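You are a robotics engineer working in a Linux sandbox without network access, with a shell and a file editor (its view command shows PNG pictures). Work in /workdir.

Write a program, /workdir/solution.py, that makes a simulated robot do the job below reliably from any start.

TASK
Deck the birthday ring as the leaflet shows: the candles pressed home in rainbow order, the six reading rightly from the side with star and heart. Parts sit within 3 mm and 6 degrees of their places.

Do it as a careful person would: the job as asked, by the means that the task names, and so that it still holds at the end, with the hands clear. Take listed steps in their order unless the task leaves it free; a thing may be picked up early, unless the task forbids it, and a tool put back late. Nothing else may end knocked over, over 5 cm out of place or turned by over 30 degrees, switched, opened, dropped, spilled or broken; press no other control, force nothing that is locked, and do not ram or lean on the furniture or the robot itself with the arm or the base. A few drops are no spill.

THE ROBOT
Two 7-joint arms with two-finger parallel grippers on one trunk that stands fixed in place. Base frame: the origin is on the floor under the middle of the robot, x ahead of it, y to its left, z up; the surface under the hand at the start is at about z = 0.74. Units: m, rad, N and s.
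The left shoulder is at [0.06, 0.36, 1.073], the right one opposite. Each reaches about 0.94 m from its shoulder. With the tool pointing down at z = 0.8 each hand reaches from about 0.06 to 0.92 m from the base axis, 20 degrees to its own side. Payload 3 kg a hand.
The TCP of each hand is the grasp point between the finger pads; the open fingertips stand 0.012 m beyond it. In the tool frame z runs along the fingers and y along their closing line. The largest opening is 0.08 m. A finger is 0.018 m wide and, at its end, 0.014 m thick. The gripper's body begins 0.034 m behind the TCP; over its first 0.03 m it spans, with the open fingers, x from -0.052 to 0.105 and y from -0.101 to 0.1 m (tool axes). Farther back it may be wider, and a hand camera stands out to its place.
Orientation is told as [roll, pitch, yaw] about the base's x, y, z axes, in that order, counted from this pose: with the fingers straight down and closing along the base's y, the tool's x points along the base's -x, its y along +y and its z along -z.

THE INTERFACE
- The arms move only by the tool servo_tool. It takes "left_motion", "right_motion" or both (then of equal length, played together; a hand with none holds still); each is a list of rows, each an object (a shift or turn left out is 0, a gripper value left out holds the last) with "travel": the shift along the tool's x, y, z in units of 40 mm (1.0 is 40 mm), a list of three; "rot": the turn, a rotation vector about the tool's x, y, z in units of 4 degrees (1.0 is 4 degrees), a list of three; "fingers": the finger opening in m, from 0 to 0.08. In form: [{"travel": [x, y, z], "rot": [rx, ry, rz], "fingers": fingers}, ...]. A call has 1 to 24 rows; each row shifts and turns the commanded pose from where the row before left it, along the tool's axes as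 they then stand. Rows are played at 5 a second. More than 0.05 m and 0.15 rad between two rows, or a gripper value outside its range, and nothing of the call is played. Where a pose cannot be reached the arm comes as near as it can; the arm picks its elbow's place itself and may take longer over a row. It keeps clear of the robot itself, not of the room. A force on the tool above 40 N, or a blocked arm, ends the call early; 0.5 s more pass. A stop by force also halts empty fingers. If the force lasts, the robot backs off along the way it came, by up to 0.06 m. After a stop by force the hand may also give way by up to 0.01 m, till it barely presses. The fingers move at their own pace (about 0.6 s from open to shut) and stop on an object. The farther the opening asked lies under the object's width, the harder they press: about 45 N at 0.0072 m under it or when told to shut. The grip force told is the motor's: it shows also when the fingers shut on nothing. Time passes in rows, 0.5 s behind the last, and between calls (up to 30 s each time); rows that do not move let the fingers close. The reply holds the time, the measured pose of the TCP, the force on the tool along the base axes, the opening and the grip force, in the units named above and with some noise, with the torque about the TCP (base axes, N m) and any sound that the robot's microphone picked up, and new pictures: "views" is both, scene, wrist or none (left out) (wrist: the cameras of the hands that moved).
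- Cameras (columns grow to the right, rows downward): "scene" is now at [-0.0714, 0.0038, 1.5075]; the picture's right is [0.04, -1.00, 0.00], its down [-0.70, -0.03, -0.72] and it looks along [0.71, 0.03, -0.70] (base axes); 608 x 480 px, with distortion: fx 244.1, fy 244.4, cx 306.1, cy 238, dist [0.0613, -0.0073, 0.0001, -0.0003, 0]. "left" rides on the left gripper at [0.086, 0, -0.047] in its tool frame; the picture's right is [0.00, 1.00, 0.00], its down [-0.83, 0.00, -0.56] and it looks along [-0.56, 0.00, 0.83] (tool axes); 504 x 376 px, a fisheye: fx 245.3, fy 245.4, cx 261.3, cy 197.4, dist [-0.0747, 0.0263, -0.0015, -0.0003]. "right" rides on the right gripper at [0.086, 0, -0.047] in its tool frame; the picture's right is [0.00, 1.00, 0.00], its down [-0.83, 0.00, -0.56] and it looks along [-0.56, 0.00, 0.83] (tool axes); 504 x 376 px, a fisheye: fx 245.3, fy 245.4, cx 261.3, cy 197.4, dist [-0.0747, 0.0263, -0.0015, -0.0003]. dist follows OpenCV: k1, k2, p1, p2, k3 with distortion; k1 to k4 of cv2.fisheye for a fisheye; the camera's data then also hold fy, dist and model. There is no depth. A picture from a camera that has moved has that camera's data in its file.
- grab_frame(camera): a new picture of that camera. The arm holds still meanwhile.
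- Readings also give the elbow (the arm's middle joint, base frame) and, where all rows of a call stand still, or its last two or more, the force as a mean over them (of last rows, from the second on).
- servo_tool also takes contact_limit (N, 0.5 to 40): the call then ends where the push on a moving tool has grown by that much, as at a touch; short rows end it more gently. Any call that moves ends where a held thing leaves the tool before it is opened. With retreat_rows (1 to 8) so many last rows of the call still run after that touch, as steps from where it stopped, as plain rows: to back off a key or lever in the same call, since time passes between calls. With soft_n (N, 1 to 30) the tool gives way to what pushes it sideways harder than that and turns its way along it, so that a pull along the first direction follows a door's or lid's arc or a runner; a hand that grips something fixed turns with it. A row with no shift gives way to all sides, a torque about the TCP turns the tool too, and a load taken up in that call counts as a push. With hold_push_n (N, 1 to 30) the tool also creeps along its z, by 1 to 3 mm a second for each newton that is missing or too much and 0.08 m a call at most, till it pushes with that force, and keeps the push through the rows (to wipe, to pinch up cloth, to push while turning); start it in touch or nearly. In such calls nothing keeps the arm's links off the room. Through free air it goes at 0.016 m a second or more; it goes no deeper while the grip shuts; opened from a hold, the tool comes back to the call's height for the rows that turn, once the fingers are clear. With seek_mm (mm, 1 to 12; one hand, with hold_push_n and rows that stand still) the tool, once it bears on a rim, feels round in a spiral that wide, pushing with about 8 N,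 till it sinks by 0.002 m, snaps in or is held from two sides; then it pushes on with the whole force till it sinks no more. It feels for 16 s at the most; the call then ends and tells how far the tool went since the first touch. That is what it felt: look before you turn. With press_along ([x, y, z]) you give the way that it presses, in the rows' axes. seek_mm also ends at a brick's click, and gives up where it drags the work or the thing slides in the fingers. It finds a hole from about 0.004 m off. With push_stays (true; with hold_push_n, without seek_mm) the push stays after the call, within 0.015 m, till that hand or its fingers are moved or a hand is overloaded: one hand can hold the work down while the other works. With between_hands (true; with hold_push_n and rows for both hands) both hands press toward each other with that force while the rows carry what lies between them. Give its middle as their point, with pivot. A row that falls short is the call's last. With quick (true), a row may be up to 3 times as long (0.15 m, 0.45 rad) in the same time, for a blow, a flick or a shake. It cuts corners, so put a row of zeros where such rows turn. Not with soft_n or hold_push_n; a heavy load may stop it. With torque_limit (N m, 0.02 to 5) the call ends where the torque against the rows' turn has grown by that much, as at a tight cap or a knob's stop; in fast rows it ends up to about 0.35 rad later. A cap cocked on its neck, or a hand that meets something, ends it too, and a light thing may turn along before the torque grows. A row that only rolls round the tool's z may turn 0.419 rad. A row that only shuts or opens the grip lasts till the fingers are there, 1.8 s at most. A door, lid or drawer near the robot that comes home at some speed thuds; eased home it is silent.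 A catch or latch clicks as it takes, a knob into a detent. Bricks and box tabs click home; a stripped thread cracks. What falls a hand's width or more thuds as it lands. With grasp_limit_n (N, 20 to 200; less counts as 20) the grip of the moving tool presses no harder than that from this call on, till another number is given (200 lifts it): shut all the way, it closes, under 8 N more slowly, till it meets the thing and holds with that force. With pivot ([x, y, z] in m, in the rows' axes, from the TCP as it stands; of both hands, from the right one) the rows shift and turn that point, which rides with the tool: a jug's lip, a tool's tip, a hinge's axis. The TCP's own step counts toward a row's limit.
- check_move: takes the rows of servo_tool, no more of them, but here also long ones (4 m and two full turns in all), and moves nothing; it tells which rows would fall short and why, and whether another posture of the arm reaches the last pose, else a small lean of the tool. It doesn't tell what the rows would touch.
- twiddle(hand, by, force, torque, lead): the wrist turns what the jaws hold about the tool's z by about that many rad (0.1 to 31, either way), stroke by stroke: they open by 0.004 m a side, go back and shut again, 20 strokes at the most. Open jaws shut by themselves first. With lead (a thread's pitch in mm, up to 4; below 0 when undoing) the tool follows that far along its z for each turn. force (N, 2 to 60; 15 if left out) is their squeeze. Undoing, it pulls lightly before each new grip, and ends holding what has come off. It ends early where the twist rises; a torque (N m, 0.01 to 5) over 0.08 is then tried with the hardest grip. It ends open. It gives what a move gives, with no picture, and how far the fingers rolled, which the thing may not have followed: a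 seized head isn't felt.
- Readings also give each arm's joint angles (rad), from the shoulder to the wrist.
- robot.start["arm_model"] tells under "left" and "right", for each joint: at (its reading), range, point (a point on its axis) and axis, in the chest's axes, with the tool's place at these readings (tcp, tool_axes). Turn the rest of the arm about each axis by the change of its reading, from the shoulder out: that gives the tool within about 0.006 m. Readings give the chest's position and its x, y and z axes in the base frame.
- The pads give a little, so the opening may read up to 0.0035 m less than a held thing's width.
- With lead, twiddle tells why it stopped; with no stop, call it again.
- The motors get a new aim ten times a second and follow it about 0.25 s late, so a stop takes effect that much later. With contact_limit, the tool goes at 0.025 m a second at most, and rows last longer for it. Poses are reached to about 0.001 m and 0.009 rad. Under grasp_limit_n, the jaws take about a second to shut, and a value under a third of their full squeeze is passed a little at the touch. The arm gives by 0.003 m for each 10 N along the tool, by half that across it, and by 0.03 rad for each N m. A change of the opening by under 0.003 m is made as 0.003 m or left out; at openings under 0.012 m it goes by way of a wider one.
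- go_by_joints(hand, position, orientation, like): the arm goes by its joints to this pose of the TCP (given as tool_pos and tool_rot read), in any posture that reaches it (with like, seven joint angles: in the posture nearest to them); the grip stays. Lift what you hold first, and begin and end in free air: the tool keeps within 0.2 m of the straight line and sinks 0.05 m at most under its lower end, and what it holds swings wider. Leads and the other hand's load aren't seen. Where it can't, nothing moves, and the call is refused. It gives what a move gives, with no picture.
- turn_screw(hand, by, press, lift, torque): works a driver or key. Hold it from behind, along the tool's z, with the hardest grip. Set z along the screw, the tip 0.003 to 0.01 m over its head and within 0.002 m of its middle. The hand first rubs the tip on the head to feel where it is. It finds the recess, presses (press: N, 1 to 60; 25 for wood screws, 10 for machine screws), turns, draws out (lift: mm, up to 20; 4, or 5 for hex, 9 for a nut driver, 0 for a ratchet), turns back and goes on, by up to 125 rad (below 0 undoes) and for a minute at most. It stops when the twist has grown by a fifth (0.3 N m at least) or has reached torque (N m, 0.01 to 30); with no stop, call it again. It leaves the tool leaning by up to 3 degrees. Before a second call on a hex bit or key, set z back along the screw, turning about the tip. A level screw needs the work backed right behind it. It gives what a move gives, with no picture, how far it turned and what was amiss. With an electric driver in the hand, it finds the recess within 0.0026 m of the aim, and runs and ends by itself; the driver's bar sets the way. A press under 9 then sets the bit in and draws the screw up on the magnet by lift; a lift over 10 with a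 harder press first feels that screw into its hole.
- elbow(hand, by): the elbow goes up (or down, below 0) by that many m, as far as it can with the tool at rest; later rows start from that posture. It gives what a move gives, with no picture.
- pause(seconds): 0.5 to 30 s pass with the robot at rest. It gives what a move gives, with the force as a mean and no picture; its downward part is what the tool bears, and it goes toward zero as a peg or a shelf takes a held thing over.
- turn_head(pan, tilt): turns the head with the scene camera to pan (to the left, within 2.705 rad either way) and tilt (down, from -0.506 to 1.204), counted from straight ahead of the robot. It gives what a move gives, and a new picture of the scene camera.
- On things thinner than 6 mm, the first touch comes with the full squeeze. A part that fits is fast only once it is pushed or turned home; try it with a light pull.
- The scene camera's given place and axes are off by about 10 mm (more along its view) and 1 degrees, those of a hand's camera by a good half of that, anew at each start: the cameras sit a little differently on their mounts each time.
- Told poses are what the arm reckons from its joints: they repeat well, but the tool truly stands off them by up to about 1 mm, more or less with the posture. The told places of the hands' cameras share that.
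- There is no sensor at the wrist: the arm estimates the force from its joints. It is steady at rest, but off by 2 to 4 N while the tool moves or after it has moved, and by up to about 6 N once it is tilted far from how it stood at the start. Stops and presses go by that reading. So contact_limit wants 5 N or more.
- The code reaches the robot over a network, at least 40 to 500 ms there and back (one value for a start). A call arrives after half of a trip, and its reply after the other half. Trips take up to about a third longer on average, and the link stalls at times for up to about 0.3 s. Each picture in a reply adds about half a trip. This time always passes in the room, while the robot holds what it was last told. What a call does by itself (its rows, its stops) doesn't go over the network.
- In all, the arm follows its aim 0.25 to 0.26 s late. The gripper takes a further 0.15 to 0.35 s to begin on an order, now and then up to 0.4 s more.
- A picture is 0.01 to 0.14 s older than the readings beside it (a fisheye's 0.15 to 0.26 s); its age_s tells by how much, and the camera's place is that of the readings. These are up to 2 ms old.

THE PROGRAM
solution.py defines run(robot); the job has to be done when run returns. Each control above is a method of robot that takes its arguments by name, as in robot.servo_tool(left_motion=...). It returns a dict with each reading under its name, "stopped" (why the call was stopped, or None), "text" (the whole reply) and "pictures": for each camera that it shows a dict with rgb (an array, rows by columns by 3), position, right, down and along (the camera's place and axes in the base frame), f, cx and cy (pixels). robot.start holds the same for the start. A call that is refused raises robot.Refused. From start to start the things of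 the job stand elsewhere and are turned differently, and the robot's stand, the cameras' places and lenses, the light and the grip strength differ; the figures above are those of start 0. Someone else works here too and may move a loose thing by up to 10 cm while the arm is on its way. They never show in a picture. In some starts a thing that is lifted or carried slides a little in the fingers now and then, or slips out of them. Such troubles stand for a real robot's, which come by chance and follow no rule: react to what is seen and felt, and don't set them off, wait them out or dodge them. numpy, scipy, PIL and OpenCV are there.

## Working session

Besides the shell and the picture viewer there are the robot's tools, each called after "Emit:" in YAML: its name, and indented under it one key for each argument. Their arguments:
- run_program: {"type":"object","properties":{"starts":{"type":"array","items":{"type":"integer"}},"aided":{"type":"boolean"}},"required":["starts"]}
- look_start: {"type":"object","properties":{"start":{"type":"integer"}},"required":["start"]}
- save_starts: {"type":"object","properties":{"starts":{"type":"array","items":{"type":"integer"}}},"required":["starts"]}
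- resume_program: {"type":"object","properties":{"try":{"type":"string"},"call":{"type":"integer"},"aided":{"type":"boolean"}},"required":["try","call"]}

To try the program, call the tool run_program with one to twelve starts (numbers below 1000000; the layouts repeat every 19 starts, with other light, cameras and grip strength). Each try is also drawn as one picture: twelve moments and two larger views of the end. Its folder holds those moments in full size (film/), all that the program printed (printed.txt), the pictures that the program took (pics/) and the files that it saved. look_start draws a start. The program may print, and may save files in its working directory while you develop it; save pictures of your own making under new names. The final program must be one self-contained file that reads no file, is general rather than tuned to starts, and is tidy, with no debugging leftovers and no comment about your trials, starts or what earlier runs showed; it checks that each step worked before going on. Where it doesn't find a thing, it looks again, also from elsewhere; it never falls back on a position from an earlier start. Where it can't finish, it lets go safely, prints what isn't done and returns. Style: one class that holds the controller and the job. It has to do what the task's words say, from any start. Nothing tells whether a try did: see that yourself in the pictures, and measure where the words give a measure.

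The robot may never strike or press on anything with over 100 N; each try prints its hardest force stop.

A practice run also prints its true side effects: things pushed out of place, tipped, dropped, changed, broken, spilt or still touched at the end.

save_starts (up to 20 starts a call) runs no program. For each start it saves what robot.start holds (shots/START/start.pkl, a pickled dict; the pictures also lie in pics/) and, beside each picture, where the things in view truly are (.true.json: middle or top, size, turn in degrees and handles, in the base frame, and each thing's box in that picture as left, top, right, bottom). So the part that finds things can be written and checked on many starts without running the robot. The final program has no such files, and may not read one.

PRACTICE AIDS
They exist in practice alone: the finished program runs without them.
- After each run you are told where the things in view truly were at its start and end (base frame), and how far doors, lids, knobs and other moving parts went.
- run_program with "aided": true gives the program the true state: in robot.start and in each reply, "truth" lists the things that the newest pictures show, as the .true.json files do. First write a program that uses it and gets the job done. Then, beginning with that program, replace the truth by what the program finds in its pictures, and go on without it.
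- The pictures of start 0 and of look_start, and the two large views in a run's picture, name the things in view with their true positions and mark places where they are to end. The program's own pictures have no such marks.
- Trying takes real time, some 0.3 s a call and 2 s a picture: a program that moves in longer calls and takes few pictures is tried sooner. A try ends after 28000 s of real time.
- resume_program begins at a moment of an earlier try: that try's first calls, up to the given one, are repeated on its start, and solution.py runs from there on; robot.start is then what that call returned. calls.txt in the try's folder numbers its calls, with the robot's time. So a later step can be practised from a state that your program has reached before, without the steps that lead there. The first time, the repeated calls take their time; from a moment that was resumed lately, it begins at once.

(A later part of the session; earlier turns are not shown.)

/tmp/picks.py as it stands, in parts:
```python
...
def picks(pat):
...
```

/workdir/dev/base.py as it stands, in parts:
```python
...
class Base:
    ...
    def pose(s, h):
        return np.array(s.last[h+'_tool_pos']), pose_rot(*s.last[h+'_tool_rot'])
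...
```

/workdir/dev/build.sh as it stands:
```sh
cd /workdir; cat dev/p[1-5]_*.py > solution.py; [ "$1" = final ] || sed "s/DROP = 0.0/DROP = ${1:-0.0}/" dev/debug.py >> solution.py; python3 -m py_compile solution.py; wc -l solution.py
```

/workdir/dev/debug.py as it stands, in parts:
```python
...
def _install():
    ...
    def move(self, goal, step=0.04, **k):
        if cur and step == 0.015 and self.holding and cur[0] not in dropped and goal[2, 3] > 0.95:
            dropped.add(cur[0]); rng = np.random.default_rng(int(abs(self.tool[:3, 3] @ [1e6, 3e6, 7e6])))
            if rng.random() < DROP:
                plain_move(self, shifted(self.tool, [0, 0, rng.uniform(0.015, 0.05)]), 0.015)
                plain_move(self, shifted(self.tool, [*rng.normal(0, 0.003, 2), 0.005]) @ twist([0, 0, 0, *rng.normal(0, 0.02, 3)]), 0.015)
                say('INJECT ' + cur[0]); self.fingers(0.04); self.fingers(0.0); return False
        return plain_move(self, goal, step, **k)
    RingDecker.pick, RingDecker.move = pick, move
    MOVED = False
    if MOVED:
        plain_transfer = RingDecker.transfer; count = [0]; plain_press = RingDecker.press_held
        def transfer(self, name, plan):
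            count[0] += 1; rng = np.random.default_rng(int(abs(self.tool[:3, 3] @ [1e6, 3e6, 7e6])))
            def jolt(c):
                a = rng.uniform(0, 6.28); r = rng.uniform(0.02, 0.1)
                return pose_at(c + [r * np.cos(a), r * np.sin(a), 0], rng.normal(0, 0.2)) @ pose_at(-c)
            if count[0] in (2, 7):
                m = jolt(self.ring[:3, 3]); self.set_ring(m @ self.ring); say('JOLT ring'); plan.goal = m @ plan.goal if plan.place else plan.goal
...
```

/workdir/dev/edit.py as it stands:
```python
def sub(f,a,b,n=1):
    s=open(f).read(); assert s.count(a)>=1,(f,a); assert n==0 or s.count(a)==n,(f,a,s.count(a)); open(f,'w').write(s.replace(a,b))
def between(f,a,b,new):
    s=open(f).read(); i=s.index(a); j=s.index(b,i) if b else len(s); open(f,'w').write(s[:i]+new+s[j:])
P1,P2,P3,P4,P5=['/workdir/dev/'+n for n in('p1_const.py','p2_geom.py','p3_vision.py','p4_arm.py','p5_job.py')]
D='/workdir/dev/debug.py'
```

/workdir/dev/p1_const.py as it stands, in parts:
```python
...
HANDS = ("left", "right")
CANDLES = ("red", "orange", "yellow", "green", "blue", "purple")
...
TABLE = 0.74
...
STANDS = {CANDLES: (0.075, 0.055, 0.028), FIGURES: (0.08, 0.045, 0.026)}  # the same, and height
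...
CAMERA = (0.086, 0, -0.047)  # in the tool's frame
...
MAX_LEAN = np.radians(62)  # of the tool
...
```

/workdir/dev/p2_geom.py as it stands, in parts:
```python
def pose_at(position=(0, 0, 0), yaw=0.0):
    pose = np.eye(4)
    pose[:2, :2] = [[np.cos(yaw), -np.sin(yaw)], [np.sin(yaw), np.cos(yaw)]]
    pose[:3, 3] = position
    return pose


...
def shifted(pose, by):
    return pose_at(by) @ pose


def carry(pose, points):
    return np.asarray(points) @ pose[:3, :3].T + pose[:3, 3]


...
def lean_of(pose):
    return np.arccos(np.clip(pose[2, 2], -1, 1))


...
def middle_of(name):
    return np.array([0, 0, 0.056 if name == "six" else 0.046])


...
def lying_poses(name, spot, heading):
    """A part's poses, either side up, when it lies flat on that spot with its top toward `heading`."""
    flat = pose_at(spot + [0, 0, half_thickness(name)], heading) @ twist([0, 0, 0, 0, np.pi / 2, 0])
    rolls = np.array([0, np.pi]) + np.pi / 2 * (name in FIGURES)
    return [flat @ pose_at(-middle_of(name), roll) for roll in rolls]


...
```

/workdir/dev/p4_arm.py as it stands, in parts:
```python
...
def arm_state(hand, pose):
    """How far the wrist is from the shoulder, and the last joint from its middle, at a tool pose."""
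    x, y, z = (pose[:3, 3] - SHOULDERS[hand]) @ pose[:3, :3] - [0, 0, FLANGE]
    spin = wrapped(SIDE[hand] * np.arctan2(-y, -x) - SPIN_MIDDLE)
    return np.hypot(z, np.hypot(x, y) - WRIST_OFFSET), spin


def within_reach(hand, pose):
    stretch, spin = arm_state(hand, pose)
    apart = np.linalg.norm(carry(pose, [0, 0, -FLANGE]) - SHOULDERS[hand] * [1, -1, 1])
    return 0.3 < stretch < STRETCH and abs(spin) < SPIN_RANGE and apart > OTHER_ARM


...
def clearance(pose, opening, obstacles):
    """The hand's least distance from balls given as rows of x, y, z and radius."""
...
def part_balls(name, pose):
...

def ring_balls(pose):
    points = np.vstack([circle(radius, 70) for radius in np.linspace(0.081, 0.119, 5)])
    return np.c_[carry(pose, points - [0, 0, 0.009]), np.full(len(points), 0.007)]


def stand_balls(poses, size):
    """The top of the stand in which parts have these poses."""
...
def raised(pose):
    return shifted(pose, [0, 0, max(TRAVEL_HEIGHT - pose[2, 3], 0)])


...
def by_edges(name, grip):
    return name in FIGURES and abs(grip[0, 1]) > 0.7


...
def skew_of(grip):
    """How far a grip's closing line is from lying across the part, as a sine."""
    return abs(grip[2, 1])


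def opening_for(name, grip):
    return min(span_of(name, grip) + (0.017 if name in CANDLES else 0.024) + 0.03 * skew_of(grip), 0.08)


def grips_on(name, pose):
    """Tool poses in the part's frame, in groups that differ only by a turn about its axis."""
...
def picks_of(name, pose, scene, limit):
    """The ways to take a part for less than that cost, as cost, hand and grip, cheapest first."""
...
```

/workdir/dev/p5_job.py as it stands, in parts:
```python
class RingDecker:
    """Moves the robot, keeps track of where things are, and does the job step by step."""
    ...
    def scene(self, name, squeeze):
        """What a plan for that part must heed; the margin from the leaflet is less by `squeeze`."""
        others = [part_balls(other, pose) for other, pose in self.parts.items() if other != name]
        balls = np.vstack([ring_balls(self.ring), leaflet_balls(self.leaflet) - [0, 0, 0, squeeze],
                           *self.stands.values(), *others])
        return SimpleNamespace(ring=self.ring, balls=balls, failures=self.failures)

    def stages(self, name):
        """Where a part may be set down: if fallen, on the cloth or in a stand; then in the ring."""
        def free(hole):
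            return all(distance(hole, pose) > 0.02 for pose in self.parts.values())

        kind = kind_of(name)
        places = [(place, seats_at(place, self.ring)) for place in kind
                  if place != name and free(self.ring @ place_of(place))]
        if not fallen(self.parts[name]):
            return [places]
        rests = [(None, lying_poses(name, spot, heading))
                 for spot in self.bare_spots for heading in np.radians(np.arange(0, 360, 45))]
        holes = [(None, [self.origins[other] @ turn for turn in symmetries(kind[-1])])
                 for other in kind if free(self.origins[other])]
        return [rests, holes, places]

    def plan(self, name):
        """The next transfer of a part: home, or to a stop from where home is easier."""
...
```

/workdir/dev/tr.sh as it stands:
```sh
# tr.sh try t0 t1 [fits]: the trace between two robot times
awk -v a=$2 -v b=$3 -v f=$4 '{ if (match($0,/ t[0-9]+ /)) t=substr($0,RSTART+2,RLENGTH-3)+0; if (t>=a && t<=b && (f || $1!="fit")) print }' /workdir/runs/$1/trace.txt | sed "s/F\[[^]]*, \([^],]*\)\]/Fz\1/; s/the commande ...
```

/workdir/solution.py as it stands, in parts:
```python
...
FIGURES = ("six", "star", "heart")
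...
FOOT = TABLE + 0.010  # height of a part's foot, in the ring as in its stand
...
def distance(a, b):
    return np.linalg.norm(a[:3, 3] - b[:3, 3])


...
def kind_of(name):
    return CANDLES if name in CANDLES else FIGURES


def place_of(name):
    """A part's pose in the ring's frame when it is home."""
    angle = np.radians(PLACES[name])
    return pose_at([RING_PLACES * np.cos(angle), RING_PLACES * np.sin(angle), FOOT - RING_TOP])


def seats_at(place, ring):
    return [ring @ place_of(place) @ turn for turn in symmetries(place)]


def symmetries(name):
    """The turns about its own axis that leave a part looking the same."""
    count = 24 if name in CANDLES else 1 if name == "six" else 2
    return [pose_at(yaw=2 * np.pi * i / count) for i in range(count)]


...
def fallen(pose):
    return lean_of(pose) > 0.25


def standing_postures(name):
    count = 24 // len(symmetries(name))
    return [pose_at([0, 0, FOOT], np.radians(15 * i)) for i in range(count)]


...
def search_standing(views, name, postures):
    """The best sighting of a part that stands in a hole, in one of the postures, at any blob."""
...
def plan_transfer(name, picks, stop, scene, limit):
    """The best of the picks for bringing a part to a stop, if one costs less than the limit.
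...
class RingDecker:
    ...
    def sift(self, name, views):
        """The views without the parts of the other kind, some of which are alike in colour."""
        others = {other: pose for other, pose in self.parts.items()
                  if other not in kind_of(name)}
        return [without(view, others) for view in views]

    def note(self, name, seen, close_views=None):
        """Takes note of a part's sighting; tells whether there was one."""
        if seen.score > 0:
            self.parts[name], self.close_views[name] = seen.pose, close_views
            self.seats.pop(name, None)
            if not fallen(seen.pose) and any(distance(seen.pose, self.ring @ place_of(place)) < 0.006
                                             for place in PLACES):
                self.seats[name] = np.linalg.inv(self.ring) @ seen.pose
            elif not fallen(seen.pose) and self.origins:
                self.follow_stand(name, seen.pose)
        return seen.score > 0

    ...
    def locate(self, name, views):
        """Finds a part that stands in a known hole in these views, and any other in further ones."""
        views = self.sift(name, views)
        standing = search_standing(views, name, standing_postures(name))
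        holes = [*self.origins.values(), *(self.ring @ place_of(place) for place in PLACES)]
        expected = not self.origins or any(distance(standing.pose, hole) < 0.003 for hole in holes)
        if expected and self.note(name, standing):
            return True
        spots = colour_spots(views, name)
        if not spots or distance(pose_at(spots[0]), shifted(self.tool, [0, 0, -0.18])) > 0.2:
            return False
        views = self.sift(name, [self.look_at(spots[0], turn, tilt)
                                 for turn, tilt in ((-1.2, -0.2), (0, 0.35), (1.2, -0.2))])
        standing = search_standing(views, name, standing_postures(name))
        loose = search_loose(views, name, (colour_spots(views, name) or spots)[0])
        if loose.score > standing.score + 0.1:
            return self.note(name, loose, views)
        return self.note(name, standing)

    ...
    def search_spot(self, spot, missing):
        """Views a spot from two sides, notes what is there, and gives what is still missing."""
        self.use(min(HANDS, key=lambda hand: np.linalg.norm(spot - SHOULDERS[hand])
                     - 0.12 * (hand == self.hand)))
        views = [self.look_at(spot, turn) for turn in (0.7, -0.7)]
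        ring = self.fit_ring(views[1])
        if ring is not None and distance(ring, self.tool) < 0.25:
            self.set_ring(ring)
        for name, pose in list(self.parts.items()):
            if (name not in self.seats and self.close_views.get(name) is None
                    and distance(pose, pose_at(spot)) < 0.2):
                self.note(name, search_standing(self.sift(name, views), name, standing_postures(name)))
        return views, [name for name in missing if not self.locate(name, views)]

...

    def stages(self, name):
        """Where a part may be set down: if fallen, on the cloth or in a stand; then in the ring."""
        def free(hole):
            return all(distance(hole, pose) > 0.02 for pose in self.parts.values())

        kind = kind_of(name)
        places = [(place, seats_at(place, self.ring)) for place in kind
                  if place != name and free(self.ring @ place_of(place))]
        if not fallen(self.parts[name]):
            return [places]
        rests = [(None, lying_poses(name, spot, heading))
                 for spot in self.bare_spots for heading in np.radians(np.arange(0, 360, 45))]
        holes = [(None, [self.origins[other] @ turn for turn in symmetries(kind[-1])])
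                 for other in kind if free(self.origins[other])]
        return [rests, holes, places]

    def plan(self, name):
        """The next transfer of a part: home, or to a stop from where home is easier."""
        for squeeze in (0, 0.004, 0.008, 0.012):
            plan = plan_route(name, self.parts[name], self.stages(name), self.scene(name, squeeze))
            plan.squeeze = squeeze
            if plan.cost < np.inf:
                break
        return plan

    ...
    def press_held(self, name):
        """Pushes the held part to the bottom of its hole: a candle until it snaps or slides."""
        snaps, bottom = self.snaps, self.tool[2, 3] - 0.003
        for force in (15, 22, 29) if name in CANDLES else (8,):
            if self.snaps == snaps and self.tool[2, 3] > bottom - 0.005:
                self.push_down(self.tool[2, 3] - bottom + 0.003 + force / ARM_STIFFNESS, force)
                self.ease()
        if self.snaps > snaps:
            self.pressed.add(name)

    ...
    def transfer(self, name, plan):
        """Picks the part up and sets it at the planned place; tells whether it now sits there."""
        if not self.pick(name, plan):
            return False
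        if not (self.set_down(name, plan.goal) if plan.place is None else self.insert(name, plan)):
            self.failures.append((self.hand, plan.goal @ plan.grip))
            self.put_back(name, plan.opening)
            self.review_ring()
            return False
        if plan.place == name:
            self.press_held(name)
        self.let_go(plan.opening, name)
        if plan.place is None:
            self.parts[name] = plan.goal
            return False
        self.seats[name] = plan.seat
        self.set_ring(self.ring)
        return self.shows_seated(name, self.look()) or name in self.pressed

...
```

```bash
cd /workdir && cat dev/lib.py | head -30; cat > dev/why.py <<'E'
exec(open('/workdir/dev/lib.py').read())
run_,name=sys.argv[1:3]
L=pickle.load(open(f'runs/{run_}/log.pkl','rb'))
k=int(sys.argv[3]) if len(sys.argv)>3 else max(i for i,e in enumerate(L) if name in e['parts'])
e=L[k]; first=[x for x in L if len(x['parts'])==9][0]
d=RingDecker(SimpleNamespace(start={})); d.ring,d.leaflet,d.parts,d.origins=e['ring'],e['leaflet'],dict(e['parts']),dict(first['parts'])
d.stands={g:stand_balls([d.origins[n] for n in g],s) for g,s in STANDS.items()}
d.bare_spots=[np.array([.45,y,TABLE]) for y in (-.25,0,.25)]
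p=d.parts[name]; print(np.round(p,3))
sc=d.scene(name,0); picks=picks_of(name,p,sc,np.inf); print(len(picks),'picks')
for c,h,g in picks[:12]:
    t=p@g; print('%.1f'%c,h,'edges' if by_edges(name,g) else 'faces','skew %.1f'%skew_of(g),'z %.3f'%g[2,3],'rel tilt %.0f'%np.degrees(np.pi-lean_of(g)),'lean %.0f'%np.degrees(np.pi-lean_of(t)))
own=np.vstack([sc.balls,part_balls(name,p)])
for (g,) in grips_on(name,p):
    t=p@g
    if np.pi-lean_of(t)<MAX_LEAN and skew_of(g)<.01 and np.pi-lean_of(g)<MAX_LEAN and round(np.degrees(np.pi-lean_of(g)))%15==0:
        print('edges' if by_edges(name,g) else 'faces','z %.3f rel %.0f lean %.0f'%(g[2,3],np.degrees(np.pi-lean_of(g)),np.degrees(np.pi-lean_of(t))),'room %.4f own %.4f'%(clearance(t,opening_for(name,g),sc.balls),clearance(t,opening_for(name,g),part_balls(name,p))),[(within_reach(h,t),within_reach(h,raised(t)),np.round(arm_state(h,t),2).tolist()) for h in HANDS],'foot',np.linalg.norm(carry(g,CAMERA)[:2]).round(3))
q=d.plan(name); print(q.cost)
E
sh dev/build.sh; python3 dev/why.py 033_start12 star
```

```text
import glob,pickle,sys,time,json
for f in sorted(glob.glob('/workdir/dev/p[1-5]_*.py')): exec(compile(open(f).read(),f,'exec'))
np.set_printoptions(suppress=True,precision=2,linewidth=200)
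def save(n,im): cv2.imwrite(n,cv2.cvtColor(np.ascontiguousarray(np.clip(im,0,255).astype(np.uint8)),cv2.COLOR_RGB2BGR))
def grid(ims,n):
    ims=list(ims)
    while len(ims)%n: ims.append(np.zeros_like(ims[0]))
    return np.vstack([np.hstack(ims[i:i+n]) for i in range(0,len(ims),n)])
def things(truth):
    out={}; cs=[t for t in truth if t['name']=='birthday candle']
    if len(cs)==6: out.update(zip(CANDLES,cs))
    for t in truth:
        k={'birthday ring':'ring','number six':'six','wooden star':'star','wooden heart':'heart','candle block':'block','figure holder':'holder','leaflet':'leaflet'}.get(t['name'])
        if k: out[k]=t
    return out
def wrapd(a): return (a+180)%360-180
def draw(view,items,k=2):
    im=cv2.resize(view.rgb,None,fx=k,fy=k,interpolation=cv2.INTER_CUBIC).clip(0,255).astype(np.uint8)
    for name,shape,pose in items:
        P=ring_edges_in(view,pose)[0] if name=='ring' else part_edges(view,shape,pose)[0]
        if len(P):
            for u in project(view,carry(pose,P)): cv2.circle(im,tuple(np.round((u+.5)*k-.5).astype(int).tolist()),0 if k<2 else 1,(255,255,255),-1)
    return im
def loadpic(png):
    p=json.load(open(png[:-4]+'.json')); p['rgb']=cv2.imread(png)[...,::-1].copy(); return p
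def standing(name):
    n=1 if name in CANDLES else 24 if name=='six' else 12
    return [pose_at([0,0,FOOT],np.radians(15*i)) for i in range(n)]
def drawleaf(im,v,p,k):
    s=np.hypot(*LEAFLET[1:]); t=np.linspace(0,1,20); h=LEAFLET[0]
1609 solution.py
[[-0.21 -0.69 -0.7   0.55]
 [ 0.19 -0.73  0.66  0.16]
 [-0.96  0.01  0.29  0.75]
 [ 0.    0.    0.    1.  ]]
121 picks
0.0 left faces skew 0.0 z 0.059 rel tilt 75 lean 2
0.1 left faces skew 0.0 z 0.059 rel tilt 70 lean 3
0.1 left faces skew 0.0 z 0.059 rel tilt 80 lean 7
0.1 left faces skew 0.0 z 0.059 rel tilt 65 lean 8
0.2 right faces skew 0.0 z 0.059 rel tilt 75 lean 2
0.2 right faces skew 0.0 z 0.059 rel tilt 70 lean 3
0.2 left faces skew 0.0 z 0.059 rel tilt 85 lean 12
0.2 right faces skew 0.0 z 0.059 rel tilt 80 lean 7
0.2 right faces skew 0.0 z 0.059 rel tilt 65 lean 8
0.3 left faces skew 0.0 z 0.059 rel tilt 60 lean 13
0.3 right faces skew 0.0 z 0.059 rel tilt 85 lean 12
0.4 right faces skew 0.0 z 0.059 rel tilt 60 lean 13
faces z 0.059 rel 15 lean 58 room 0.0146 own 0.0139 [(np.True_, np.False_, [0.34, 2.26]), (np.False_, np.False_, [0.69, -0.42])] foot 0.107
faces z 0.060 rel 30 lean 43 room 0.0328 own 0.0139 [(np.False_, np.False_, [0.34, 2.91]), (np.False_, np.False_, [0.67, -0.46])] foot 0.11
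faces z 0.060 rel 45 lean 28 room 0.0500 own 0.0139 [(np.False_, np.False_, [0.34, -3.02]), (np.False_, np.False_, [0.65, -0.53])] foot 0.106
faces z 0.059 rel 60 lean 13 room 0.0500 own 0.0139 [(np.False_, np.False_, [0.37, -2.85]), (np.True_, np.True_, [0.64, -0.62])] foot 0.094
faces z 0.059 rel 60 lean 13 room 0.0500 own 0.0139 [(np.True_, np.True_, [0.37, 0.29]), (np.True_, np.True_, [0.64, 2.52])] foot 0.008
faces z 0.060 rel 45 lean 28 room 0.0231 own 0.0139 [(np.True_, np.True_, [0.34, 0.12]), (np.False_, np.False_, [0.65, 2.61])] foot 0.016
faces z 0.060 rel 30 lean 43 room -0.0056 own -0.0056 [(np.True_, np.False_, [0.34, -0.24]), (np.False_, np.False_, [0.67, 2.68])] foot 0.039
faces z 0.059 rel 15 lean 58 room -0.0323 own -0.0323 [(np.True_, np.False_, [0.34, -0.88]), (np.False_, np.False_, [0.69, 2.72])] foot 0.059
inf
```

```bash
cd /workdir && python3 dev/why.py 033_start8 six | head -24; python3 dev/why.py 033_start3 star | tail -12;  python3 dev/why.py 033_start0 six | head -14; python3 dev/why.py 033_start0 heart | head -14
```

```text
[[ 0.65  0.    0.76  0.79]
 [-0.76  0.    0.65  0.48]
 [ 0.   -1.    0.    0.74]
 [ 0.    0.    0.    1.  ]]
0 picks
edges z 0.045 rel 30 lean 60 room -0.0104 own -0.0100 [(np.False_, np.False_, [0.9, 1.33]), (np.False_, np.False_, [1.3, 0.99])] foot 0.11
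edges z 0.045 rel 45 lean 45 room -0.0103 own 0.0082 [(np.False_, np.False_, [0.85, 1.27]), (np.False_, np.False_, [1.25, 0.95])] foot 0.107
edges z 0.045 rel 60 lean 30 room -0.0103 own 0.0110 [(np.False_, np.False_, [0.8, 1.25]), (np.False_, np.False_, [1.19, 0.94])] foot 0.096
edges z 0.045 rel 60 lean 30 room -0.0103 own -0.0029 [(np.False_, np.False_, [0.8, -1.89]), (np.False_, np.False_, [1.19, -2.21])] foot 0.01
edges z 0.045 rel 45 lean 45 room -0.0314 own -0.0314 [(np.False_, np.False_, [0.85, -1.87]), (np.False_, np.False_, [1.25, -2.19])] foot 0.015
edges z 0.045 rel 30 lean 60 room -0.0578 own -0.0578 [(np.False_, np.False_, [0.9, -1.81]), (np.False_, np.False_, [1.3, -2.15])] foot 0.039
edges z 0.008 rel 30 lean 60 room -0.0114 own -0.0114 [(np.False_, np.False_, [0.86, 1.35]), (np.False_, np.False_, [1.26, 0.99])] foot 0.11
edges z 0.008 rel 45 lean 45 room -0.0101 own 0.0023 [(np.False_, np.False_, [0.82, 1.29]), (np.False_, np.False_, [1.21, 0.96])] foot 0.107
edges z 0.008 rel 60 lean 30 room -0.0101 own 0.0110 [(np.False_, np.False_, [0.76, 1.27]), (np.False_, np.False_, [1.15, 0.94])] foot 0.096
edges z 0.008 rel 60 lean 30 room -0.0101 own -0.0029 [(np.False_, np.False_, [0.76, -1.87]), (np.False_, np.False_, [1.15, -2.2])] foot 0.01
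edges z 0.008 rel 45 lean 45 room -0.0314 own -0.0314 [(np.False_, np.False_, [0.82, -1.85]), (np.False_, np.False_, [1.21, -2.18])] foot 0.015
edges z 0.008 rel 30 lean 60 room -0.0578 own -0.0578 [(np.False_, np.False_, [0.86, -1.8]), (np.False_, np.False_, [1.26, -2.15])] foot 0.039
inf
2.4 left faces skew 0.5 z 0.059 rel tilt 66 lean 8
3.0 right faces skew 0.5 z 0.059 rel tilt 66 lean 8
3.1 left faces skew 0.5 z 0.060 rel tilt 51 lean 28
faces z 0.059 rel 60 lean 13 room -0.0071 own 0.0140 [(np.True_, np.True_, [0.55, 0.75]), (np.True_, np.True_, [0.7, 1.91])] foot 0.008
faces z 0.060 rel 45 lean 28 room -0.0052 own 0.0140 [(np.True_, np.True_, [0.52, 0.75]), (np.True_, np.True_, [0.68, 2.04])] foot 0.016
faces z 0.060 rel 30 lean 43 room -0.0170 own -0.0044 [(np.True_, np.True_, [0.5, 0.72]), (np.True_, np.True_, [0.67, 2.21])] foot 0.039
faces z 0.060 rel 15 lean 58 room -0.0312 own -0.0312 [(np.True_, np.True_, [0.51, 0.62]), (np.True_, np.True_, [0.67, 2.4])] foot 0.059
faces z 0.060 rel 15 lean 58 room -0.0206 own 0.0140 [(np.True_, np.True_, [0.51, -2.52]), (np.True_, np.True_, [0.67, -0.74])] foot 0.107
faces z 0.060 rel 30 lean 43 room -0.0170 own 0.0140 [(np.True_, np.True_, [0.5, -2.42]), (np.True_, np.True_, [0.67, -0.93])] foot 0.11
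faces z 0.060 rel 45 lean 28 room -0.0053 own 0.0140 [(np.True_, np.True_, [0.52, -2.4]), (np.True_, np.True_, [0.68, -1.1])] foot 0.106
faces z 0.059 rel 60 lean 13 room -0.0071 own 0.0140 [(np.True_, np.True_, [0.55, -2.39]), (np.True_, np.True_, [0.7, -1.24])] foot 0.094
inf
[[-0.23  0.03  0.97  0.83]
 [ 0.01  1.   -0.03  0.4 ]
 [-0.97  0.   -0.23  0.78]
 [ 0.    0.    0.    1.  ]]
9 picks
2.3 left faces skew 0.0 z 0.075 rel tilt 125 lean 22
2.7 left faces skew 0.0 z 0.075 rel tilt 125 lean 22
2.8 left faces skew 0.0 z 0.075 rel tilt 130 lean 27
3.4 left faces skew 0.5 z 0.075 rel tilt 125 lean 27
3.5 left faces skew 0.5 z 0.075 rel tilt 121 lean 22
3.6 left faces skew 0.5 z 0.075 rel tilt 125 lean 27
3.8 left faces skew 0.5 z 0.075 rel tilt 121 lean 22
3.8 left faces skew 0.5 z 0.075 rel tilt 125 lean 27
4.0 left faces skew 0.5 z 0.075 rel tilt 128 lean 32
[[-0.38 -0.09  0.92  0.8 ]
 [-0.78 -0.51 -0.37  0.44]
 [ 0.5  -0.86  0.12  0.78]
 [ 0.    0.    0.    1.  ]]
0 picks
edges z 0.053 rel 30 lean 58 room -0.0048 own 0.0008 [(np.False_, np.False_, [0.91, -0.03]), (np.False_, np.False_, [1.16, 2.36])] foot 0.114
edges z 0.053 rel 45 lean 46 room 0.0088 own 0.0001 [(np.False_, np.False_, [0.88, 0.08]), (np.False_, np.False_, [1.16, 2.24])] foot 0.11
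edges z 0.053 rel 60 lean 37 room 0.0107 own 0.0005 [(np.False_, np.False_, [0.83, 0.15]), (np.False_, np.False_, [1.15, 2.14])] foot 0.099
edges z 0.052 rel 60 lean 37 room 0.0068 own 0.0040 [(np.False_, np.False_, [0.83, -3.0]), (np.False_, np.False_, [1.15, -1.01])] foot 0.008
edges z 0.052 rel 45 lean 46 room 0.0027 own 0.0037 [(np.False_, np.False_, [0.88, -3.06]), (np.False_, np.False_, [1.16, -0.9])] foot 0.019
edges z 0.052 rel 30 lean 58 room -0.0106 own -0.0106 [(np.False_, np.False_, [0.92, 3.11]), (np.False_, np.False_, [1.16, -0.79])] foot 0.042
edges z 0.010 rel 30 lean 58 room -0.0107 own -0.0009 [(np.False_, np.False_, [0.88, -0.06]), (np.False_, np.False_, [1.14, 2.38])] foot 0.114
edges z 0.010 rel 45 lean 46 room 0.0008 own 0.0030 [(np.False_, np.False_, [0.84, 0.06]), (np.False_, np.False_, [1.14, 2.27])] foot 0.11
edges z 0.010 rel 60 lean 37 room -0.0005 own 0.0033 [(np.False_, np.False_, [0.79, 0.12]), (np.False_, np.False_, [1.13, 2.17])] foot 0.099
```

```bash
cd /workdir && python3 - <<'E'
exec(open('/workdir/dev/edit.py').read())
sub(P4,'def ring_balls(','''def resting_poses(name, pose, spot, heading):
    """How a fallen part can be left on that spot with its top toward `heading`: flat, or on edge."""
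    if name in CANDLES or abs(pose[2, 1]) > 0.5:
        return lying_poses(name, spot, heading)
    turned = pose_at(yaw=heading - np.arctan2(pose[1, 2], pose[0, 2])) @ pose
    by = spot - carry(turned, middle_of(name))
    return [shifted(turned, [*by[:2], TABLE - part_balls(name, turned)[:, 2].min()])]


def ring_balls(''')
sub(P5,'(None, lying_poses(name, spot, heading))','(None, resting_poses(name, self.parts[name], spot, heading))')
E
sh dev/build.sh; for a in "033_start12 star" "033_start3 star" "033_start0 six"; do python3 dev/why.py $a | tail -1; done
```

```text
1618 solution.py
7.577011877403691
9.324165129914675
16.218341782666826
```

```bash
cd /workdir && sh dev/build.sh 0.5 && sed -i "s/if rng.random() < DROP:/if rng.random() < (0.9 if cur[0] in FIGURES else 0.25):/" solution.py
```

```text
1618 solution.py
```

Emit:
run_program:
  starts: [0,3,12]
  aided: true

```text
start 0: the program ran to its end; ended at 1897 s after 895 calls; force stops 0; side effects: none; picture: runs/034_start0/film.png
truly, at the start (base frame, m): birthday ring middle [0.744, 0.133, 0.753], turned -171.0 degrees; number six middle [0.791, 0.413, 0.801], turned -3.0 degrees; wooden star middle [0.788, 0.363, 0.785], turned -3.0 degrees; wooden heart middle [0.794, 0.463, 0.783], turned -3.0 degrees; birthday candle middle [0.734, -0.168, 0.797], turned -86.0 degrees; birthday candle middle [0.677, -0.221, 0.797], turned -86.0 degrees; birthday candle middle [0.671, -0.122, 0.797], turned -86.0 degrees; birthday candle middle [0.737, -0.218, 0.797], turned -86.0 degrees; birthday candle middle [0.674, -0.172, 0.797], turned -86.0 degrees; birthday candle middle [0.731, -0.118, 0.797], turned -86.0 degrees; candle block middle [0.704, -0.17, 0.754], turned -86.0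 degrees; figure holder middle [0.791, 0.413, 0.753], turned -93.0 degrees
truly, at the end (base frame, m): birthday ring middle [0.744, 0.133, 0.753], turned -171.0 degrees; number six middle [0.733, -0.025, 0.744], turned 86.0 degrees; wooden star middle [0.762, 0.231, 0.785], turned 9.0 degrees; wooden heart middle [0.695, 0.22, 0.783], turned 9.0 degrees; birthday candle middle [0.821, 0.196, 0.798], turned -108.0 degrees; birthday candle middle [0.844, 0.132, 0.798], turned -48.0 degrees; birthday candle middle [0.819, 0.068, 0.798], turned -64.0 degrees; birthday candle middle [0.692, 0.047, 0.798], turned -93.0 degrees; birthday candle middle [0.649, 0.1, 0.798], turned 15.0 degrees; birthday candle middle [0.65, 0.169, 0.798], turned -91.0 degrees
! transfer six t84
! transfer six t150
! transfer six t290
! transfer six t355
! transfer blue t552
! transfer purple t687
! transfer purple t745
! transfer heart t852
! transfer heart t915
! transfer star t1019
! transfer star t1094
! lower  t1203
! transfer star t1213
! transfer star t1292
! lower  t1376
! transfer star t1386
! transfer star t1457
! lower  t1581
! transfer star t1601
! transfer star t1708
Not at its place: six.
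cpu 273 s

start 3: the program ran to its end; ended at 1141 s after 542 calls; force stops 0; side effects: none; picture: runs/034_start3/film.png
truly, at the start (base frame, m): birthday ring middle [0.551, -0.005, 0.753], turned 92.0 degrees; number six middle [0.547, 0.25, 0.801], turned -24.0 degrees; wooden star middle [0.527, 0.204, 0.785], turned -24.0 degrees; wooden heart middle [0.566, 0.296, 0.783], turned -24.0 degrees; birthday candle middle [0.636, -0.327, 0.797], turned -111.0 degrees; birthday candle middle [0.561, -0.351, 0.797], turned -111.0 degrees; birthday candle middle [0.598, -0.258, 0.797], turned -111.0 degrees; birthday candle middle [0.617, -0.373, 0.797], turned -111.0 degrees; birthday candle middle [0.58, -0.305, 0.797], turned -111.0 degrees; birthday candle middle [0.654, -0.28, 0.797], turned -111.0 degrees; figure holder middle [0.547, 0.25, 0.753], turned -114.0 degrees; candle block middle [0.608, -0.316, 0.754], turned -111.0 degrees; leaflet middle [0.859, -0.056, 0.873], turned -87.0 degrees
truly, at the end (base frame, m): birthday ring middle [0.551, -0.006, 0.753], turned 92.0 degrees; number six middle [0.451, -0.009, 0.801], turned 92.0 degrees; wooden star middle [0.646, -0.037, 0.785], turned -88.0 degrees; wooden heart middle [0.643, 0.032, 0.783], turned -88.0 degrees; birthday candle middle [0.604, -0.091, 0.798], turned -35.0 degrees; birthday candle middle [0.537, -0.105, 0.798], turned -80.0 degrees; birthday candle middle [0.477, -0.073, 0.798], turned -64.0 degrees; birthday candle middle [0.472, 0.056, 0.798], turned -109.0 degrees; birthday candle middle [0.53, 0.092, 0.798], turned -125.0 degrees; birthday candle middle [0.598, 0.082, 0.798], turned -94.0 degrees; card game middle [0.34, 0.85, 0.749], turned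 4.0 degrees
! transfer six t90
! transfer six t161
! transfer heart t466
! transfer star t531
! transfer star t586
! transfer star t632
! transfer star t678
! transfer star t726
! transfer star t774
! transfer star t832
! transfer star t888
! lower  t941
! transfer star t948
! transfer star t1009
! transfer star t1076
The ring is decked.
cpu 100 s

start 12: the program ran to its end; ended at 812 s after 396 calls; force stops 0; side effects: none; picture: runs/034_start12/film.png
truly, at the start (base frame, m): birthday ring middle [0.579, -0.106, 0.753], turned 169.0 degrees; number six middle [0.624, 0.153, 0.801], turned -36.0 degrees; wooden star middle [0.595, 0.113, 0.785], turned -36.0 degrees; wooden heart middle [0.654, 0.194, 0.783], turned -36.0 degrees; birthday candle middle [0.736, -0.358, 0.797], turned -97.0 degrees; birthday candle middle [0.67, -0.4, 0.797], turned -97.0 degrees; birthday candle middle [0.683, -0.3, 0.797], turned -97.0 degrees; birthday candle middle [0.73, -0.407, 0.797], turned -97.0 degrees; birthday candle middle [0.677, -0.35, 0.797], turned -97.0 degrees; birthday candle middle [0.742, -0.308, 0.797], turned -97.0 degrees; figure holder middle [0.624, 0.153, 0.753], turned -126.0 degrees; candle block middle [0.706, -0.354, 0.754], turned -97.0 degrees
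truly, at the end (base frame, m): birthday ring middle [0.578, -0.107, 0.753], turned 169.0 degrees; number six middle [0.558, -0.204, 0.801], turned 168.0 degrees; wooden star middle [0.629, -0.022, 0.785], turned 169.0 degrees; wooden heart middle [0.563, -0.008, 0.783], turned 169.0 degrees; birthday candle middle [0.672, -0.075, 0.798], turned 39.0 degrees; birthday candle middle [0.671, -0.143, 0.798], turned 10.0 degrees; birthday candle middle [0.625, -0.195, 0.798], turned -64.0 degrees; birthday candle middle [0.499, -0.169, 0.798], turned -9.0 degrees; birthday candle middle [0.478, -0.104, 0.798], turned -94.0 degrees; birthday candle middle [0.503, -0.04, 0.798], turned -135.0 degrees; raisin box middle [0.53, 0.82, 0.749], turned -10.0 degrees
! transfer six t94
! transfer green t184
! transfer green t246
! transfer purple t459
! transfer heart t573
! transfer heart t641
! transfer star t682
! transfer star t748
The ring is decked.
cpu 53 s
```

```bash
cd /workdir && python3 dev/summ.py '034*' | sed 's/NOPLAN:/NP:/g' | cut -c1-420
```

```text
034_start0 six:l0INJB! six:l1>NoneB! ?six six:l12DROP! six:r0>None! NP:six gre:r1* NP:six yel:l1* NP:six ora:l1* NP:six blu:r0INJB! NP:six blu:r1* NP:six ?red red:l1* NP:six pur:r0INJB! NP:six pur:r1>NoneB! NP:six pur:r1* NP:six hea:l0INJB! NP:six hea:l1>NoneB! NP:six hea:l1 NP:six sta:l0INJB! NP:six sta:l1>NoneB! NP:six sta:l9>NoneBB! NP:six sta:l1>NoneB! NP:six sta:l5>NoneBB! NP:six sta:l1>NoneB! NP:six sta:l15>Non
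034_start3 six:r0INJB! six:l1>NoneB! six:l1 gre:r1* yel:r1* blu:r1* ora:r1* pur:r1* red:r1* hea:l0INJB! hea:l1 sta:l0INJB! sta:l0>None! sta:l0>None! sta:l0>None! sta:l0>None! sta:l0>None! sta:l0>NoneBDROP! sta:l1>NoneB! sta:l0>NoneDROPBB! sta:l1>NoneB! sta:l1>NoneB! sta:l2
034_start12 six:r0INJB! six:r1 gre:r0INJB! gre:r1>NoneB! gre:r1* yel:r1* blu:r1* ora:r1* pur:r0INJB! pur:r1* red:r1* hea:l0INJB! ?heart hea:l1! sta:l0INJB! sta:l1>NoneB! sta:l1
```

```bash
cd /workdir && W=150 sh dev/tr.sh 034_start0 1140 1204 | cut -c1-125 | head -60; grep -n "note star " runs/034_start0/trace.txt | head -12 | cut -c1-110;  grep -n "note heart " runs/034_start0/trace.txt | head -8 | cut -c1-110
```

```text
 ~25 l <488.5 11.8 756.5 y-23.7 l44.9> Fz-0.2 w0.0760 t1145 c8 
 ~3 l <488.5 11.8 756.6 y-23.7 l44.9> Fz0.0 w0.0496 t1148 {'grasp_limit_n': 20} 
 ~1 l <488.5 11.8 756.6 y-23.7 l44.9> Fz0.1 w0.0496 t1149 pic147 
 ~14 l <488.9 12.8 960.4 y-23.7 l44.9> Fz-0.6 w0.0496 t1152 
 ~1 l <488.9 12.8 960.3 y-23.7 l44.9> Fz-1.0 w0.0496 t1153 pic148 
 held <28.0 -0.5 44.5 y89.8 l45.0> moved 0.0004887
 pick star -> True
 SET_DOWN star <790.7 413.5 750.7 y-4.0 l0.1>
 ~33 l <792.3 423.8 842.0 y85.6 l45.2> Fz0.0 w0.0496 t1162 
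 LOWER 
 ~2 l <791.8 425.2 821.9 y85.6 l45.0> Fz-0.2 w0.0496 t1162 
 ~1 l <791.5 425.5 822.8 y86.2 l45.1> Fz-0.6 w0.0496 t1163 
 ~10 l <791.6 426.2 819.5 y86.2 l45.1> Fz0.4 w0.0496 t1165 c8 stopped in row 6 (left hand): the force on the tool changed by 
 ~1 l <791.7 425.0 822.2 y85.6 l45.1> Fz-2.1 w0.0496 t1166 
 ~1 l <791.2 424.5 823.5 y85.7 l45.1> Fz0.3 w0.0496 t1167 
 ~1 l <792.3 425.2 823.2 y85.7 l45.1> Fz-0.4 w0.0496 t1168 
 ~1 l <791.1 425.6 823.1 y85.7 l45.0> Fz0.3 w0.0496 t1169 
 ~1 l <792.2 425.3 821.8 y85.7 l45.1> Fz1.1 w0.0496 t1170 
 ~10 l <792.0 425.5 819.2 y85.7 l45.0> Fz2.1 w0.0496 t1171 c8 stopped in row 5 (left hand): the force on the tool changed by 
 ~1 l <791.5 425.2 823.1 y85.7 l45.0> Fz0.0 w0.0496 t1172 
 ~1 l <792.4 426.1 821.9 y85.7 l45.1> Fz-0.5 w0.0496 t1173 
 ~1 l <791.2 426.6 824.3 y86.2 l45.1> Fz0.0 w0.0496 t1174 
 ~1 l <791.6 426.8 821.9 y85.6 l45.0> Fz-0.3 w0.0496 t1174 
 ~1 l <791.7 427.0 823.1 y85.7 l45.0> Fz0.1 w0.0496 t1175 
 ~10 l <791.8 427.7 819.2 y85.7 l45.0> Fz1.1 w0.0496 t1177 c8 stopped in row 6 (left hand): the force on the tool changed by 
 ~1 l <792.3 425.0 822.4 y85.7 l45.0> Fz-1.7 w0.0496 t1178 
 ~1 l <791.5 423.4 823.1 y85.7 l45.0> Fz-0.5 w0.0496 t1179 
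 ~10 l <791.5 423.4 818.5 y85.7 l45.0> Fz-0.8 w0.0492 t1181 c8 stopped in row 6 (left hand): the force on the tool changed by
 ~1 l <791.4 424.6 823.1 y85.7 l45.0> Fz-2.4 w0.0492 t1182 
 ~1 l <790.6 426.0 823.1 y85.7 l45.0> Fz-1.6 w0.0492 t1182 
 ~1 l <790.6 425.6 822.8 y85.7 l45.0> Fz-1.7 w0.0492 t1183 
 ~10 l <791.1 425.5 818.6 y85.7 l45.0> Fz-0.6 w0.0492 t1185 c8 stopped in row 6 (left hand): the force on the tool changed by
 ~1 l <791.2 424.9 822.4 y85.7 l45.0> Fz-1.9 w0.0492 t1186 
 ~1 l <792.9 424.9 823.1 y85.7 l45.0> Fz-1.8 w0.0492 t1186 
 ~10 l <793.1 425.8 818.1 y85.7 l45.0> Fz-0.4 w0.0492 t1188 c8 stopped in row 6 (left hand): the force on the tool changed by
 ~1 l <791.3 424.3 822.3 y86.2 l45.5> Fz-0.3 w0.0492 t1189 
 ~1 l <792.3 428.5 823.3 y85.7 l44.9> Fz-2.2 w0.0492 t1190 
 ~1 l <791.5 428.2 823.4 y85.7 l44.9> Fz-1.8 w0.0492 t1191 
 ~1 l <791.5 428.1 823.2 y85.6 l45.0> Fz-0.1 w0.0492 t1192 
 ~10 l <791.8 428.6 817.5 y85.7 l45.0> Fz1.0 w0.0492 t1193 c8 stopped in row 6 (left hand): the force on the tool changed by 
 ~1 l <791.7 425.1 822.9 y85.7 l44.9> Fz-0.5 w0.0492 t1194 
 ~1 l <791.8 421.8 823.5 y85.9 l45.3> Fz-0.1 w0.0492 t1195 
 ~1 l <790.9 422.2 822.2 y86.0 l45.2> Fz-0.2 w0.0492 t1196 
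 ~1 l <791.9 422.0 823.2 y86.0 l44.7> Fz-1.4 w0.0492 t1197 
 ~10 l <792.2 422.4 817.7 y86.0 l44.7> Fz-1.8 w0.0412 t1199 c8 stopped in row 7 (left hand): the force on the tool changed by
 ~1 l <790.9 425.1 822.5 y85.1 l45.1> Fz-0.7 w0.0252 t1200 
 ~1 l <790.3 427.8 822.6 y85.8 l45.2> Fz-1.0 w0.0088 t1200 
 ~10 l <790.7 426.7 804.8 y85.8 l45.2> Fz-0.7 w0.0000 t1203 c8 
 lower -> False
 set_down star -> False
 SET_DOWN star <535.7 -8.5 745.2 y-113.3 l90.0>
 set_down star -> False
74: note star  1.34 <787.4 362.3 750.9 y175.8 l0.0> axis 
132: note star  1.30 <787.7 362.3 750.5 y176.1 l0.0> axis 
1282: note star  1.37 <787.6 362.4 750.6 y176.3 l0.1> axis 
1459:  note star  1.11 <788.2 363.7 750.7 y176.4 l0.0> axis 
1533: note star loose 1.69 <851.6 305.4 744.0 y100.1 l90.0> axis [-0.984, -0.176, -0.0]
1543:  note star  1.65 <852.0 305.9 744.0 y100.0 l90.0> axis [-0.985, -0.173, 0.0]
1591: note star loose 1.59 <535.9 -9.2 744.0 y-113.4 l90.0> axis [-0.918, 0.398, -0.0]
1601:  note star  1.54 <535.8 -8.8 744.1 y-113.7 l90.0> axis [-0.916, 0.401, -0.0]
1719: note star loose 1.53 <792.0 353.4 779.5 y-2.4 l59.2> axis [-0.028, -0.859, -0.512]
1729:  note star  1.55 <792.1 353.6 779.4 y-2.3 l59.7> axis [-0.031, -0.863, -0.504]
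1783: note star loose 1.58 <433.4 250.7 744.0 y-90.1 l90.0> axis [1.0, -0.001, 0.0]
1793:  note star  1.68 <433.7 250.2 744.0 y-89.9 l90.0> axis [1.0, 0.002, -0.0]
77: note heart  1.55 <794.3 462.1 750.2 y176.2 l0.0> axis 
135: note heart  1.54 <794.6 462.4 749.8 y176.1 l0.1> axis 
1234:  note heart  1.58 <794.1 462.9 750.1 y176.5 l0.1> axis 
1303: note heart loose 1.66 <783.6 461.6 771.0 y-163.6 l90.0> axis [0.283, -0.959, 0.0]
1314:  note heart  1.62 <784.2 461.9 770.9 y-164.0 l90.0> axis [0.276, -0.961, -0.0]
1361: note heart loose 1.56 <433.1 250.3 744.0 y-90.8 l90.0> axis [1.0, -0.013, -0.0]
1372:  note heart  1.68 <433.6 249.8 744.0 y-90.6 l90.0> axis [1.0, -0.011, -0.0]
```

```bash
cd /workdir && W=150 sh dev/tr.sh 034_start0 195 292 | cut -c1-135 | awk '!/^ *~[0-9]+ l .* t[0-9]+ *$/' | head -56
```

```text
 ~25 l <510.6 -9.5 755.6 y-0.2 l45.2> Fz0.4 w0.0760 t198 c8 
 ~3 l <511.4 -8.8 756.9 y-0.2 l45.2> Fz-0.6 w0.0492 t202 {'grasp_limit_n': 20} 
 ~1 l <511.4 -8.8 756.9 y-0.2 l45.2> Fz-0.6 w0.0492 t202 pic27 
 ~1 l <511.6 -9.1 959.5 y-0.2 l45.3> Fz-0.3 w0.0492 t207 pic28 
 held <22.7 -0.7 39.9 y-90.5 l44.4> moved 0.0004698
 pick six -> True
 APPROACH six plan(left six 5.9 <-0.0 -12.7 45.0 y-90.0 l45.0>)
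 ~1 l <756.7 45.5 960.0 y98.5 l44.4> Fz1.5 w0.0492 t215 pic29 
 held <23.3 0.2 39.7 y-90.5 l44.6> moved 0.001018
 aim six -> <755.7 44.4 815.6 y97.9 l44.6>
 ~7 l <754.9 44.7 814.3 y98.1 l44.3> Fz-2.3 w0.0492 t219 c8 
 approach six -> True
 LOWER 
 ~1 l <755.0 44.7 814.8 y98.1 l44.3> Fz-2.0 w0.0492 t220 pic30 
 held <23.1 0.4 40.0 y-90.5 l44.6> moved 0.0003623
 aim six -> <754.2 50.6 817.2 y97.5 l44.6>
 ~10 l <755.0 50.2 811.6 y96.8 l44.8> Fz-0.1 w0.0492 t223 c8 stopped in row 6 (left hand): the force on the tool changed by as much as 
 ~1 l <753.7 50.5 816.9 y97.9 l44.8> Fz0.0 w0.0492 t224 pic31 
 held <23.7 -0.1 39.6 y-90.7 l44.6> moved 0.0008364
 aim six -> <755.3 49.5 817.3 y97.5 l44.6>
 ~10 l <755.4 48.7 811.5 y97.8 l44.8> Fz1.9 w0.0492 t229 c8 stopped in row 7 (left hand): the force on the tool changed by as much as w
 ~1 l <754.9 50.1 816.5 y97.4 l44.8> Fz0.1 w0.0492 t230 pic32 
 held <23.8 -0.3 39.5 y-90.9 l44.5> moved 0.0001765
 aim six -> <755.7 48.8 817.2 y97.4 l44.5>
 ~10 l <755.5 50.5 810.9 y97.7 l44.3> Fz-2.1 w0.0488 t234 c8 stopped in row 7 (left hand): the force on the tool changed by as much as 
 ~1 l <755.6 48.8 817.0 y97.3 l44.3> Fz0.2 w0.0488 t236 pic33 
 held <23.8 -0.8 39.3 y-91.1 l44.2> moved 0.0005472
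 aim six -> <755.1 49.9 817.2 y96.2 l44.2>
 ~10 l <755.9 48.3 810.7 y97.3 l44.3> Fz1.6 w0.0488 t238 c8 stopped in row 7 (left hand): the force on the tool changed by as much as w
 ~1 l <754.8 50.0 817.1 y96.1 l44.5> Fz-0.1 w0.0488 t240 pic34 
 held <23.6 -0.6 39.5 y-91.3 l44.1> moved 0.0003009
 aim six -> <755.9 48.5 817.0 y96.7 l44.1>
 ~10 l <754.0 47.9 810.5 y96.4 l44.5> Fz0.1 w0.0488 t243 c8 stopped in row 6 (left hand): the force on the tool changed by as much as w
 ~1 l <756.2 48.9 816.5 y96.9 l43.8> Fz-1.0 w0.0488 t245 pic35 
 held <23.5 -1.2 39.2 y-91.5 l43.8> moved 0.0006664
 aim six -> <755.1 49.9 817.3 y95.7 l43.8>
 ~10 l <756.7 49.8 810.3 y95.9 l43.9> Fz-0.4 w0.0488 t249 c8 stopped in row 7 (left hand): the force on the tool changed by as much as 
 ~1 l <754.9 49.6 817.2 y95.4 l43.5> Fz-2.3 w0.0488 t250 pic36 
 held <23.0 -1.2 39.3 y-91.7 l43.6> moved 0.0004464
 aim six -> <755.3 49.7 817.0 y95.6 l43.6>
 ~10 l <754.8 52.2 809.7 y95.4 l43.5> Fz-2.4 w0.0488 t255 c8 stopped in row 8 (left hand): the force on the tool changed by as much as 
 ~1 l <754.8 49.6 817.3 y95.9 l43.5> Fz-3.1 w0.0488 t257 pic37 
 held <22.9 -1.5 38.8 y-92.0 l43.3> moved 0.0006059
 aim six -> <756.1 48.0 816.3 y95.9 l43.3>
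 ~10 l <757.5 45.3 807.5 y95.8 l43.1> Fz-0.5 w0.0484 t260 c8 stopped in row 9 (left hand): the force on the tool changed by as much as 
 ~1 l <755.4 48.0 816.1 y95.9 l43.1> Fz-2.0 w0.0484 t262 pic38 
 held <22.9 -1.5 38.8 y-92.0 l43.3> moved None
 aim six -> <755.9 48.3 816.2 y95.9 l43.3>
 ~10 l <755.5 49.9 806.7 y96.2 l43.3> Fz-0.2 w0.0480 t266 c8 stopped in row 9 (left hand): the force on the tool changed by as much as 
 ~1 l <754.7 48.6 816.8 y96.2 l43.3> Fz-0.8 w0.0480 t267 pic39 
 held <22.9 -1.5 38.8 y-92.0 l43.3> moved None
 aim six -> <755.8 47.9 816.2 y95.9 l43.3>
 ~10 l <758.8 45.9 803.6 y95.5 l43.0> Fz-1.4 w0.0476 t271 c8 stopped in row 10 (left hand): the force on the tool changed by as much as
 ~1 l <754.9 48.1 816.7 y96.0 l43.5> Fz-1.7 w0.0476 t273 pic40 
 held <22.9 -1.5 38.8 y-92.0 l43.3> moved None
 aim six -> <756.1 48.1 816.1 y95.8 l43.3>
```

```bash
cd /workdir && mkdir -p dev/bak6 && cp dev/p[1-5]_*.py dev/debug.py dev/bak6/ && python3 - <<'E'
exec(open('/workdir/dev/edit.py').read())
sub(P2,'''def standing_postures(name):
    count = 24 // len(symmetries(name))
    return [pose_at([0, 0, FOOT], np.radians(15 * i)) for i in range(count)]''','''def standing_postures(name, height=FOOT):
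    count = 24 // len(symmetries(name))
    return [pose_at([0, 0, height], np.radians(15 * i)) for i in range(count)]''')
sub(P5,'''        standing = search_standing(views, name, standing_postures(name))
        loose =''','''        standing = max((search_standing(views, name, standing_postures(name, height))
                        for height in (FOOT, TABLE)), key=lambda seen: seen.score)
        loose =''')
sub(P5,'''                self.note(name, search_standing(self.sift(name, views), name, standing_postures(name)))
''','''                postures = standing_postures(name, pose[2, 3])
                self.note(name, search_standing(self.sift(name, views), name, postures))
''')
between(P5,'    def stages(','    def plan(','''    def stages(self, name):
        """Where a part may be set down on its way: if fallen, lying and upright; then in the ring."""
        def free(hole):
            return all(distance(hole, pose) > 0.02 for pose in self.parts.values())

        places = [(place, seats_at(place, self.ring)) for place in kind_of(name)
                  if place != name and free(self.ring @ place_of(place))]
        if not fallen(self.parts[name]):
            return [places]
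        rests = [(None, resting_poses(name, self.parts[name], spot, heading))
                 for spot in self.bare_spots for heading in np.radians(np.arange(0, 360, 45))]
        feet = (filter(free, map(self.origins.get, CANDLES)) if name in CANDLES
                else map(pose_at, self.bare_spots))
        uprights = [(None, [foot @ turn for turn in symmetries(CANDLES[0])]) for foot in feet]
        return [rests, uprights, places]

''')
sub(P5,'''        if plan.place == name:
            self.press_held''','''        if plan.place == name or name in FIGURES and not fallen(plan.goal):
            self.press_held''')
sub(P5,'elif not fallen(seen.pose) and self.origins:','elif self.origins and not fallen(seen.pose) and abs(seen.pose[2, 3] - FOOT) < 0.004:')
sub(P5,'Pushes the held part to the bottom of its hole: a candle until it snaps or slides.','Pushes the held part down onto its foot: a candle until it snaps or slides.')
sub(D,"    MOVED = False\n","""    UPRIGHT = False
    if UPRIGHT:
        plain_plan = RingDecker.plan
        def plan(self, name):
            if name in FIGURES and fallen(self.parts[name]):
                sc = self.scene(name, 0); picks = picks_of(name, self.parts[name], sc, np.inf)
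                ps = [plan_transfer(name, picks, stop, sc, 12) for stop in self.stages(name)[1]]
                p = min(ps, key=lambda p: p.cost); p.squeeze = 0
                if p.cost < np.inf: return p
            return plain_plan(self, name)
        RingDecker.plan = plan
    MOVED = False
""")
E
sh dev/build.sh 0.5 && sed -i "s/if rng.random() < DROP:/if rng.random() < (0.95 if cur[0] in FIGURES else 0.0):/; s/UPRIGHT = False/UPRIGHT = True/" solution.py
```

```text
1631 solution.py
```

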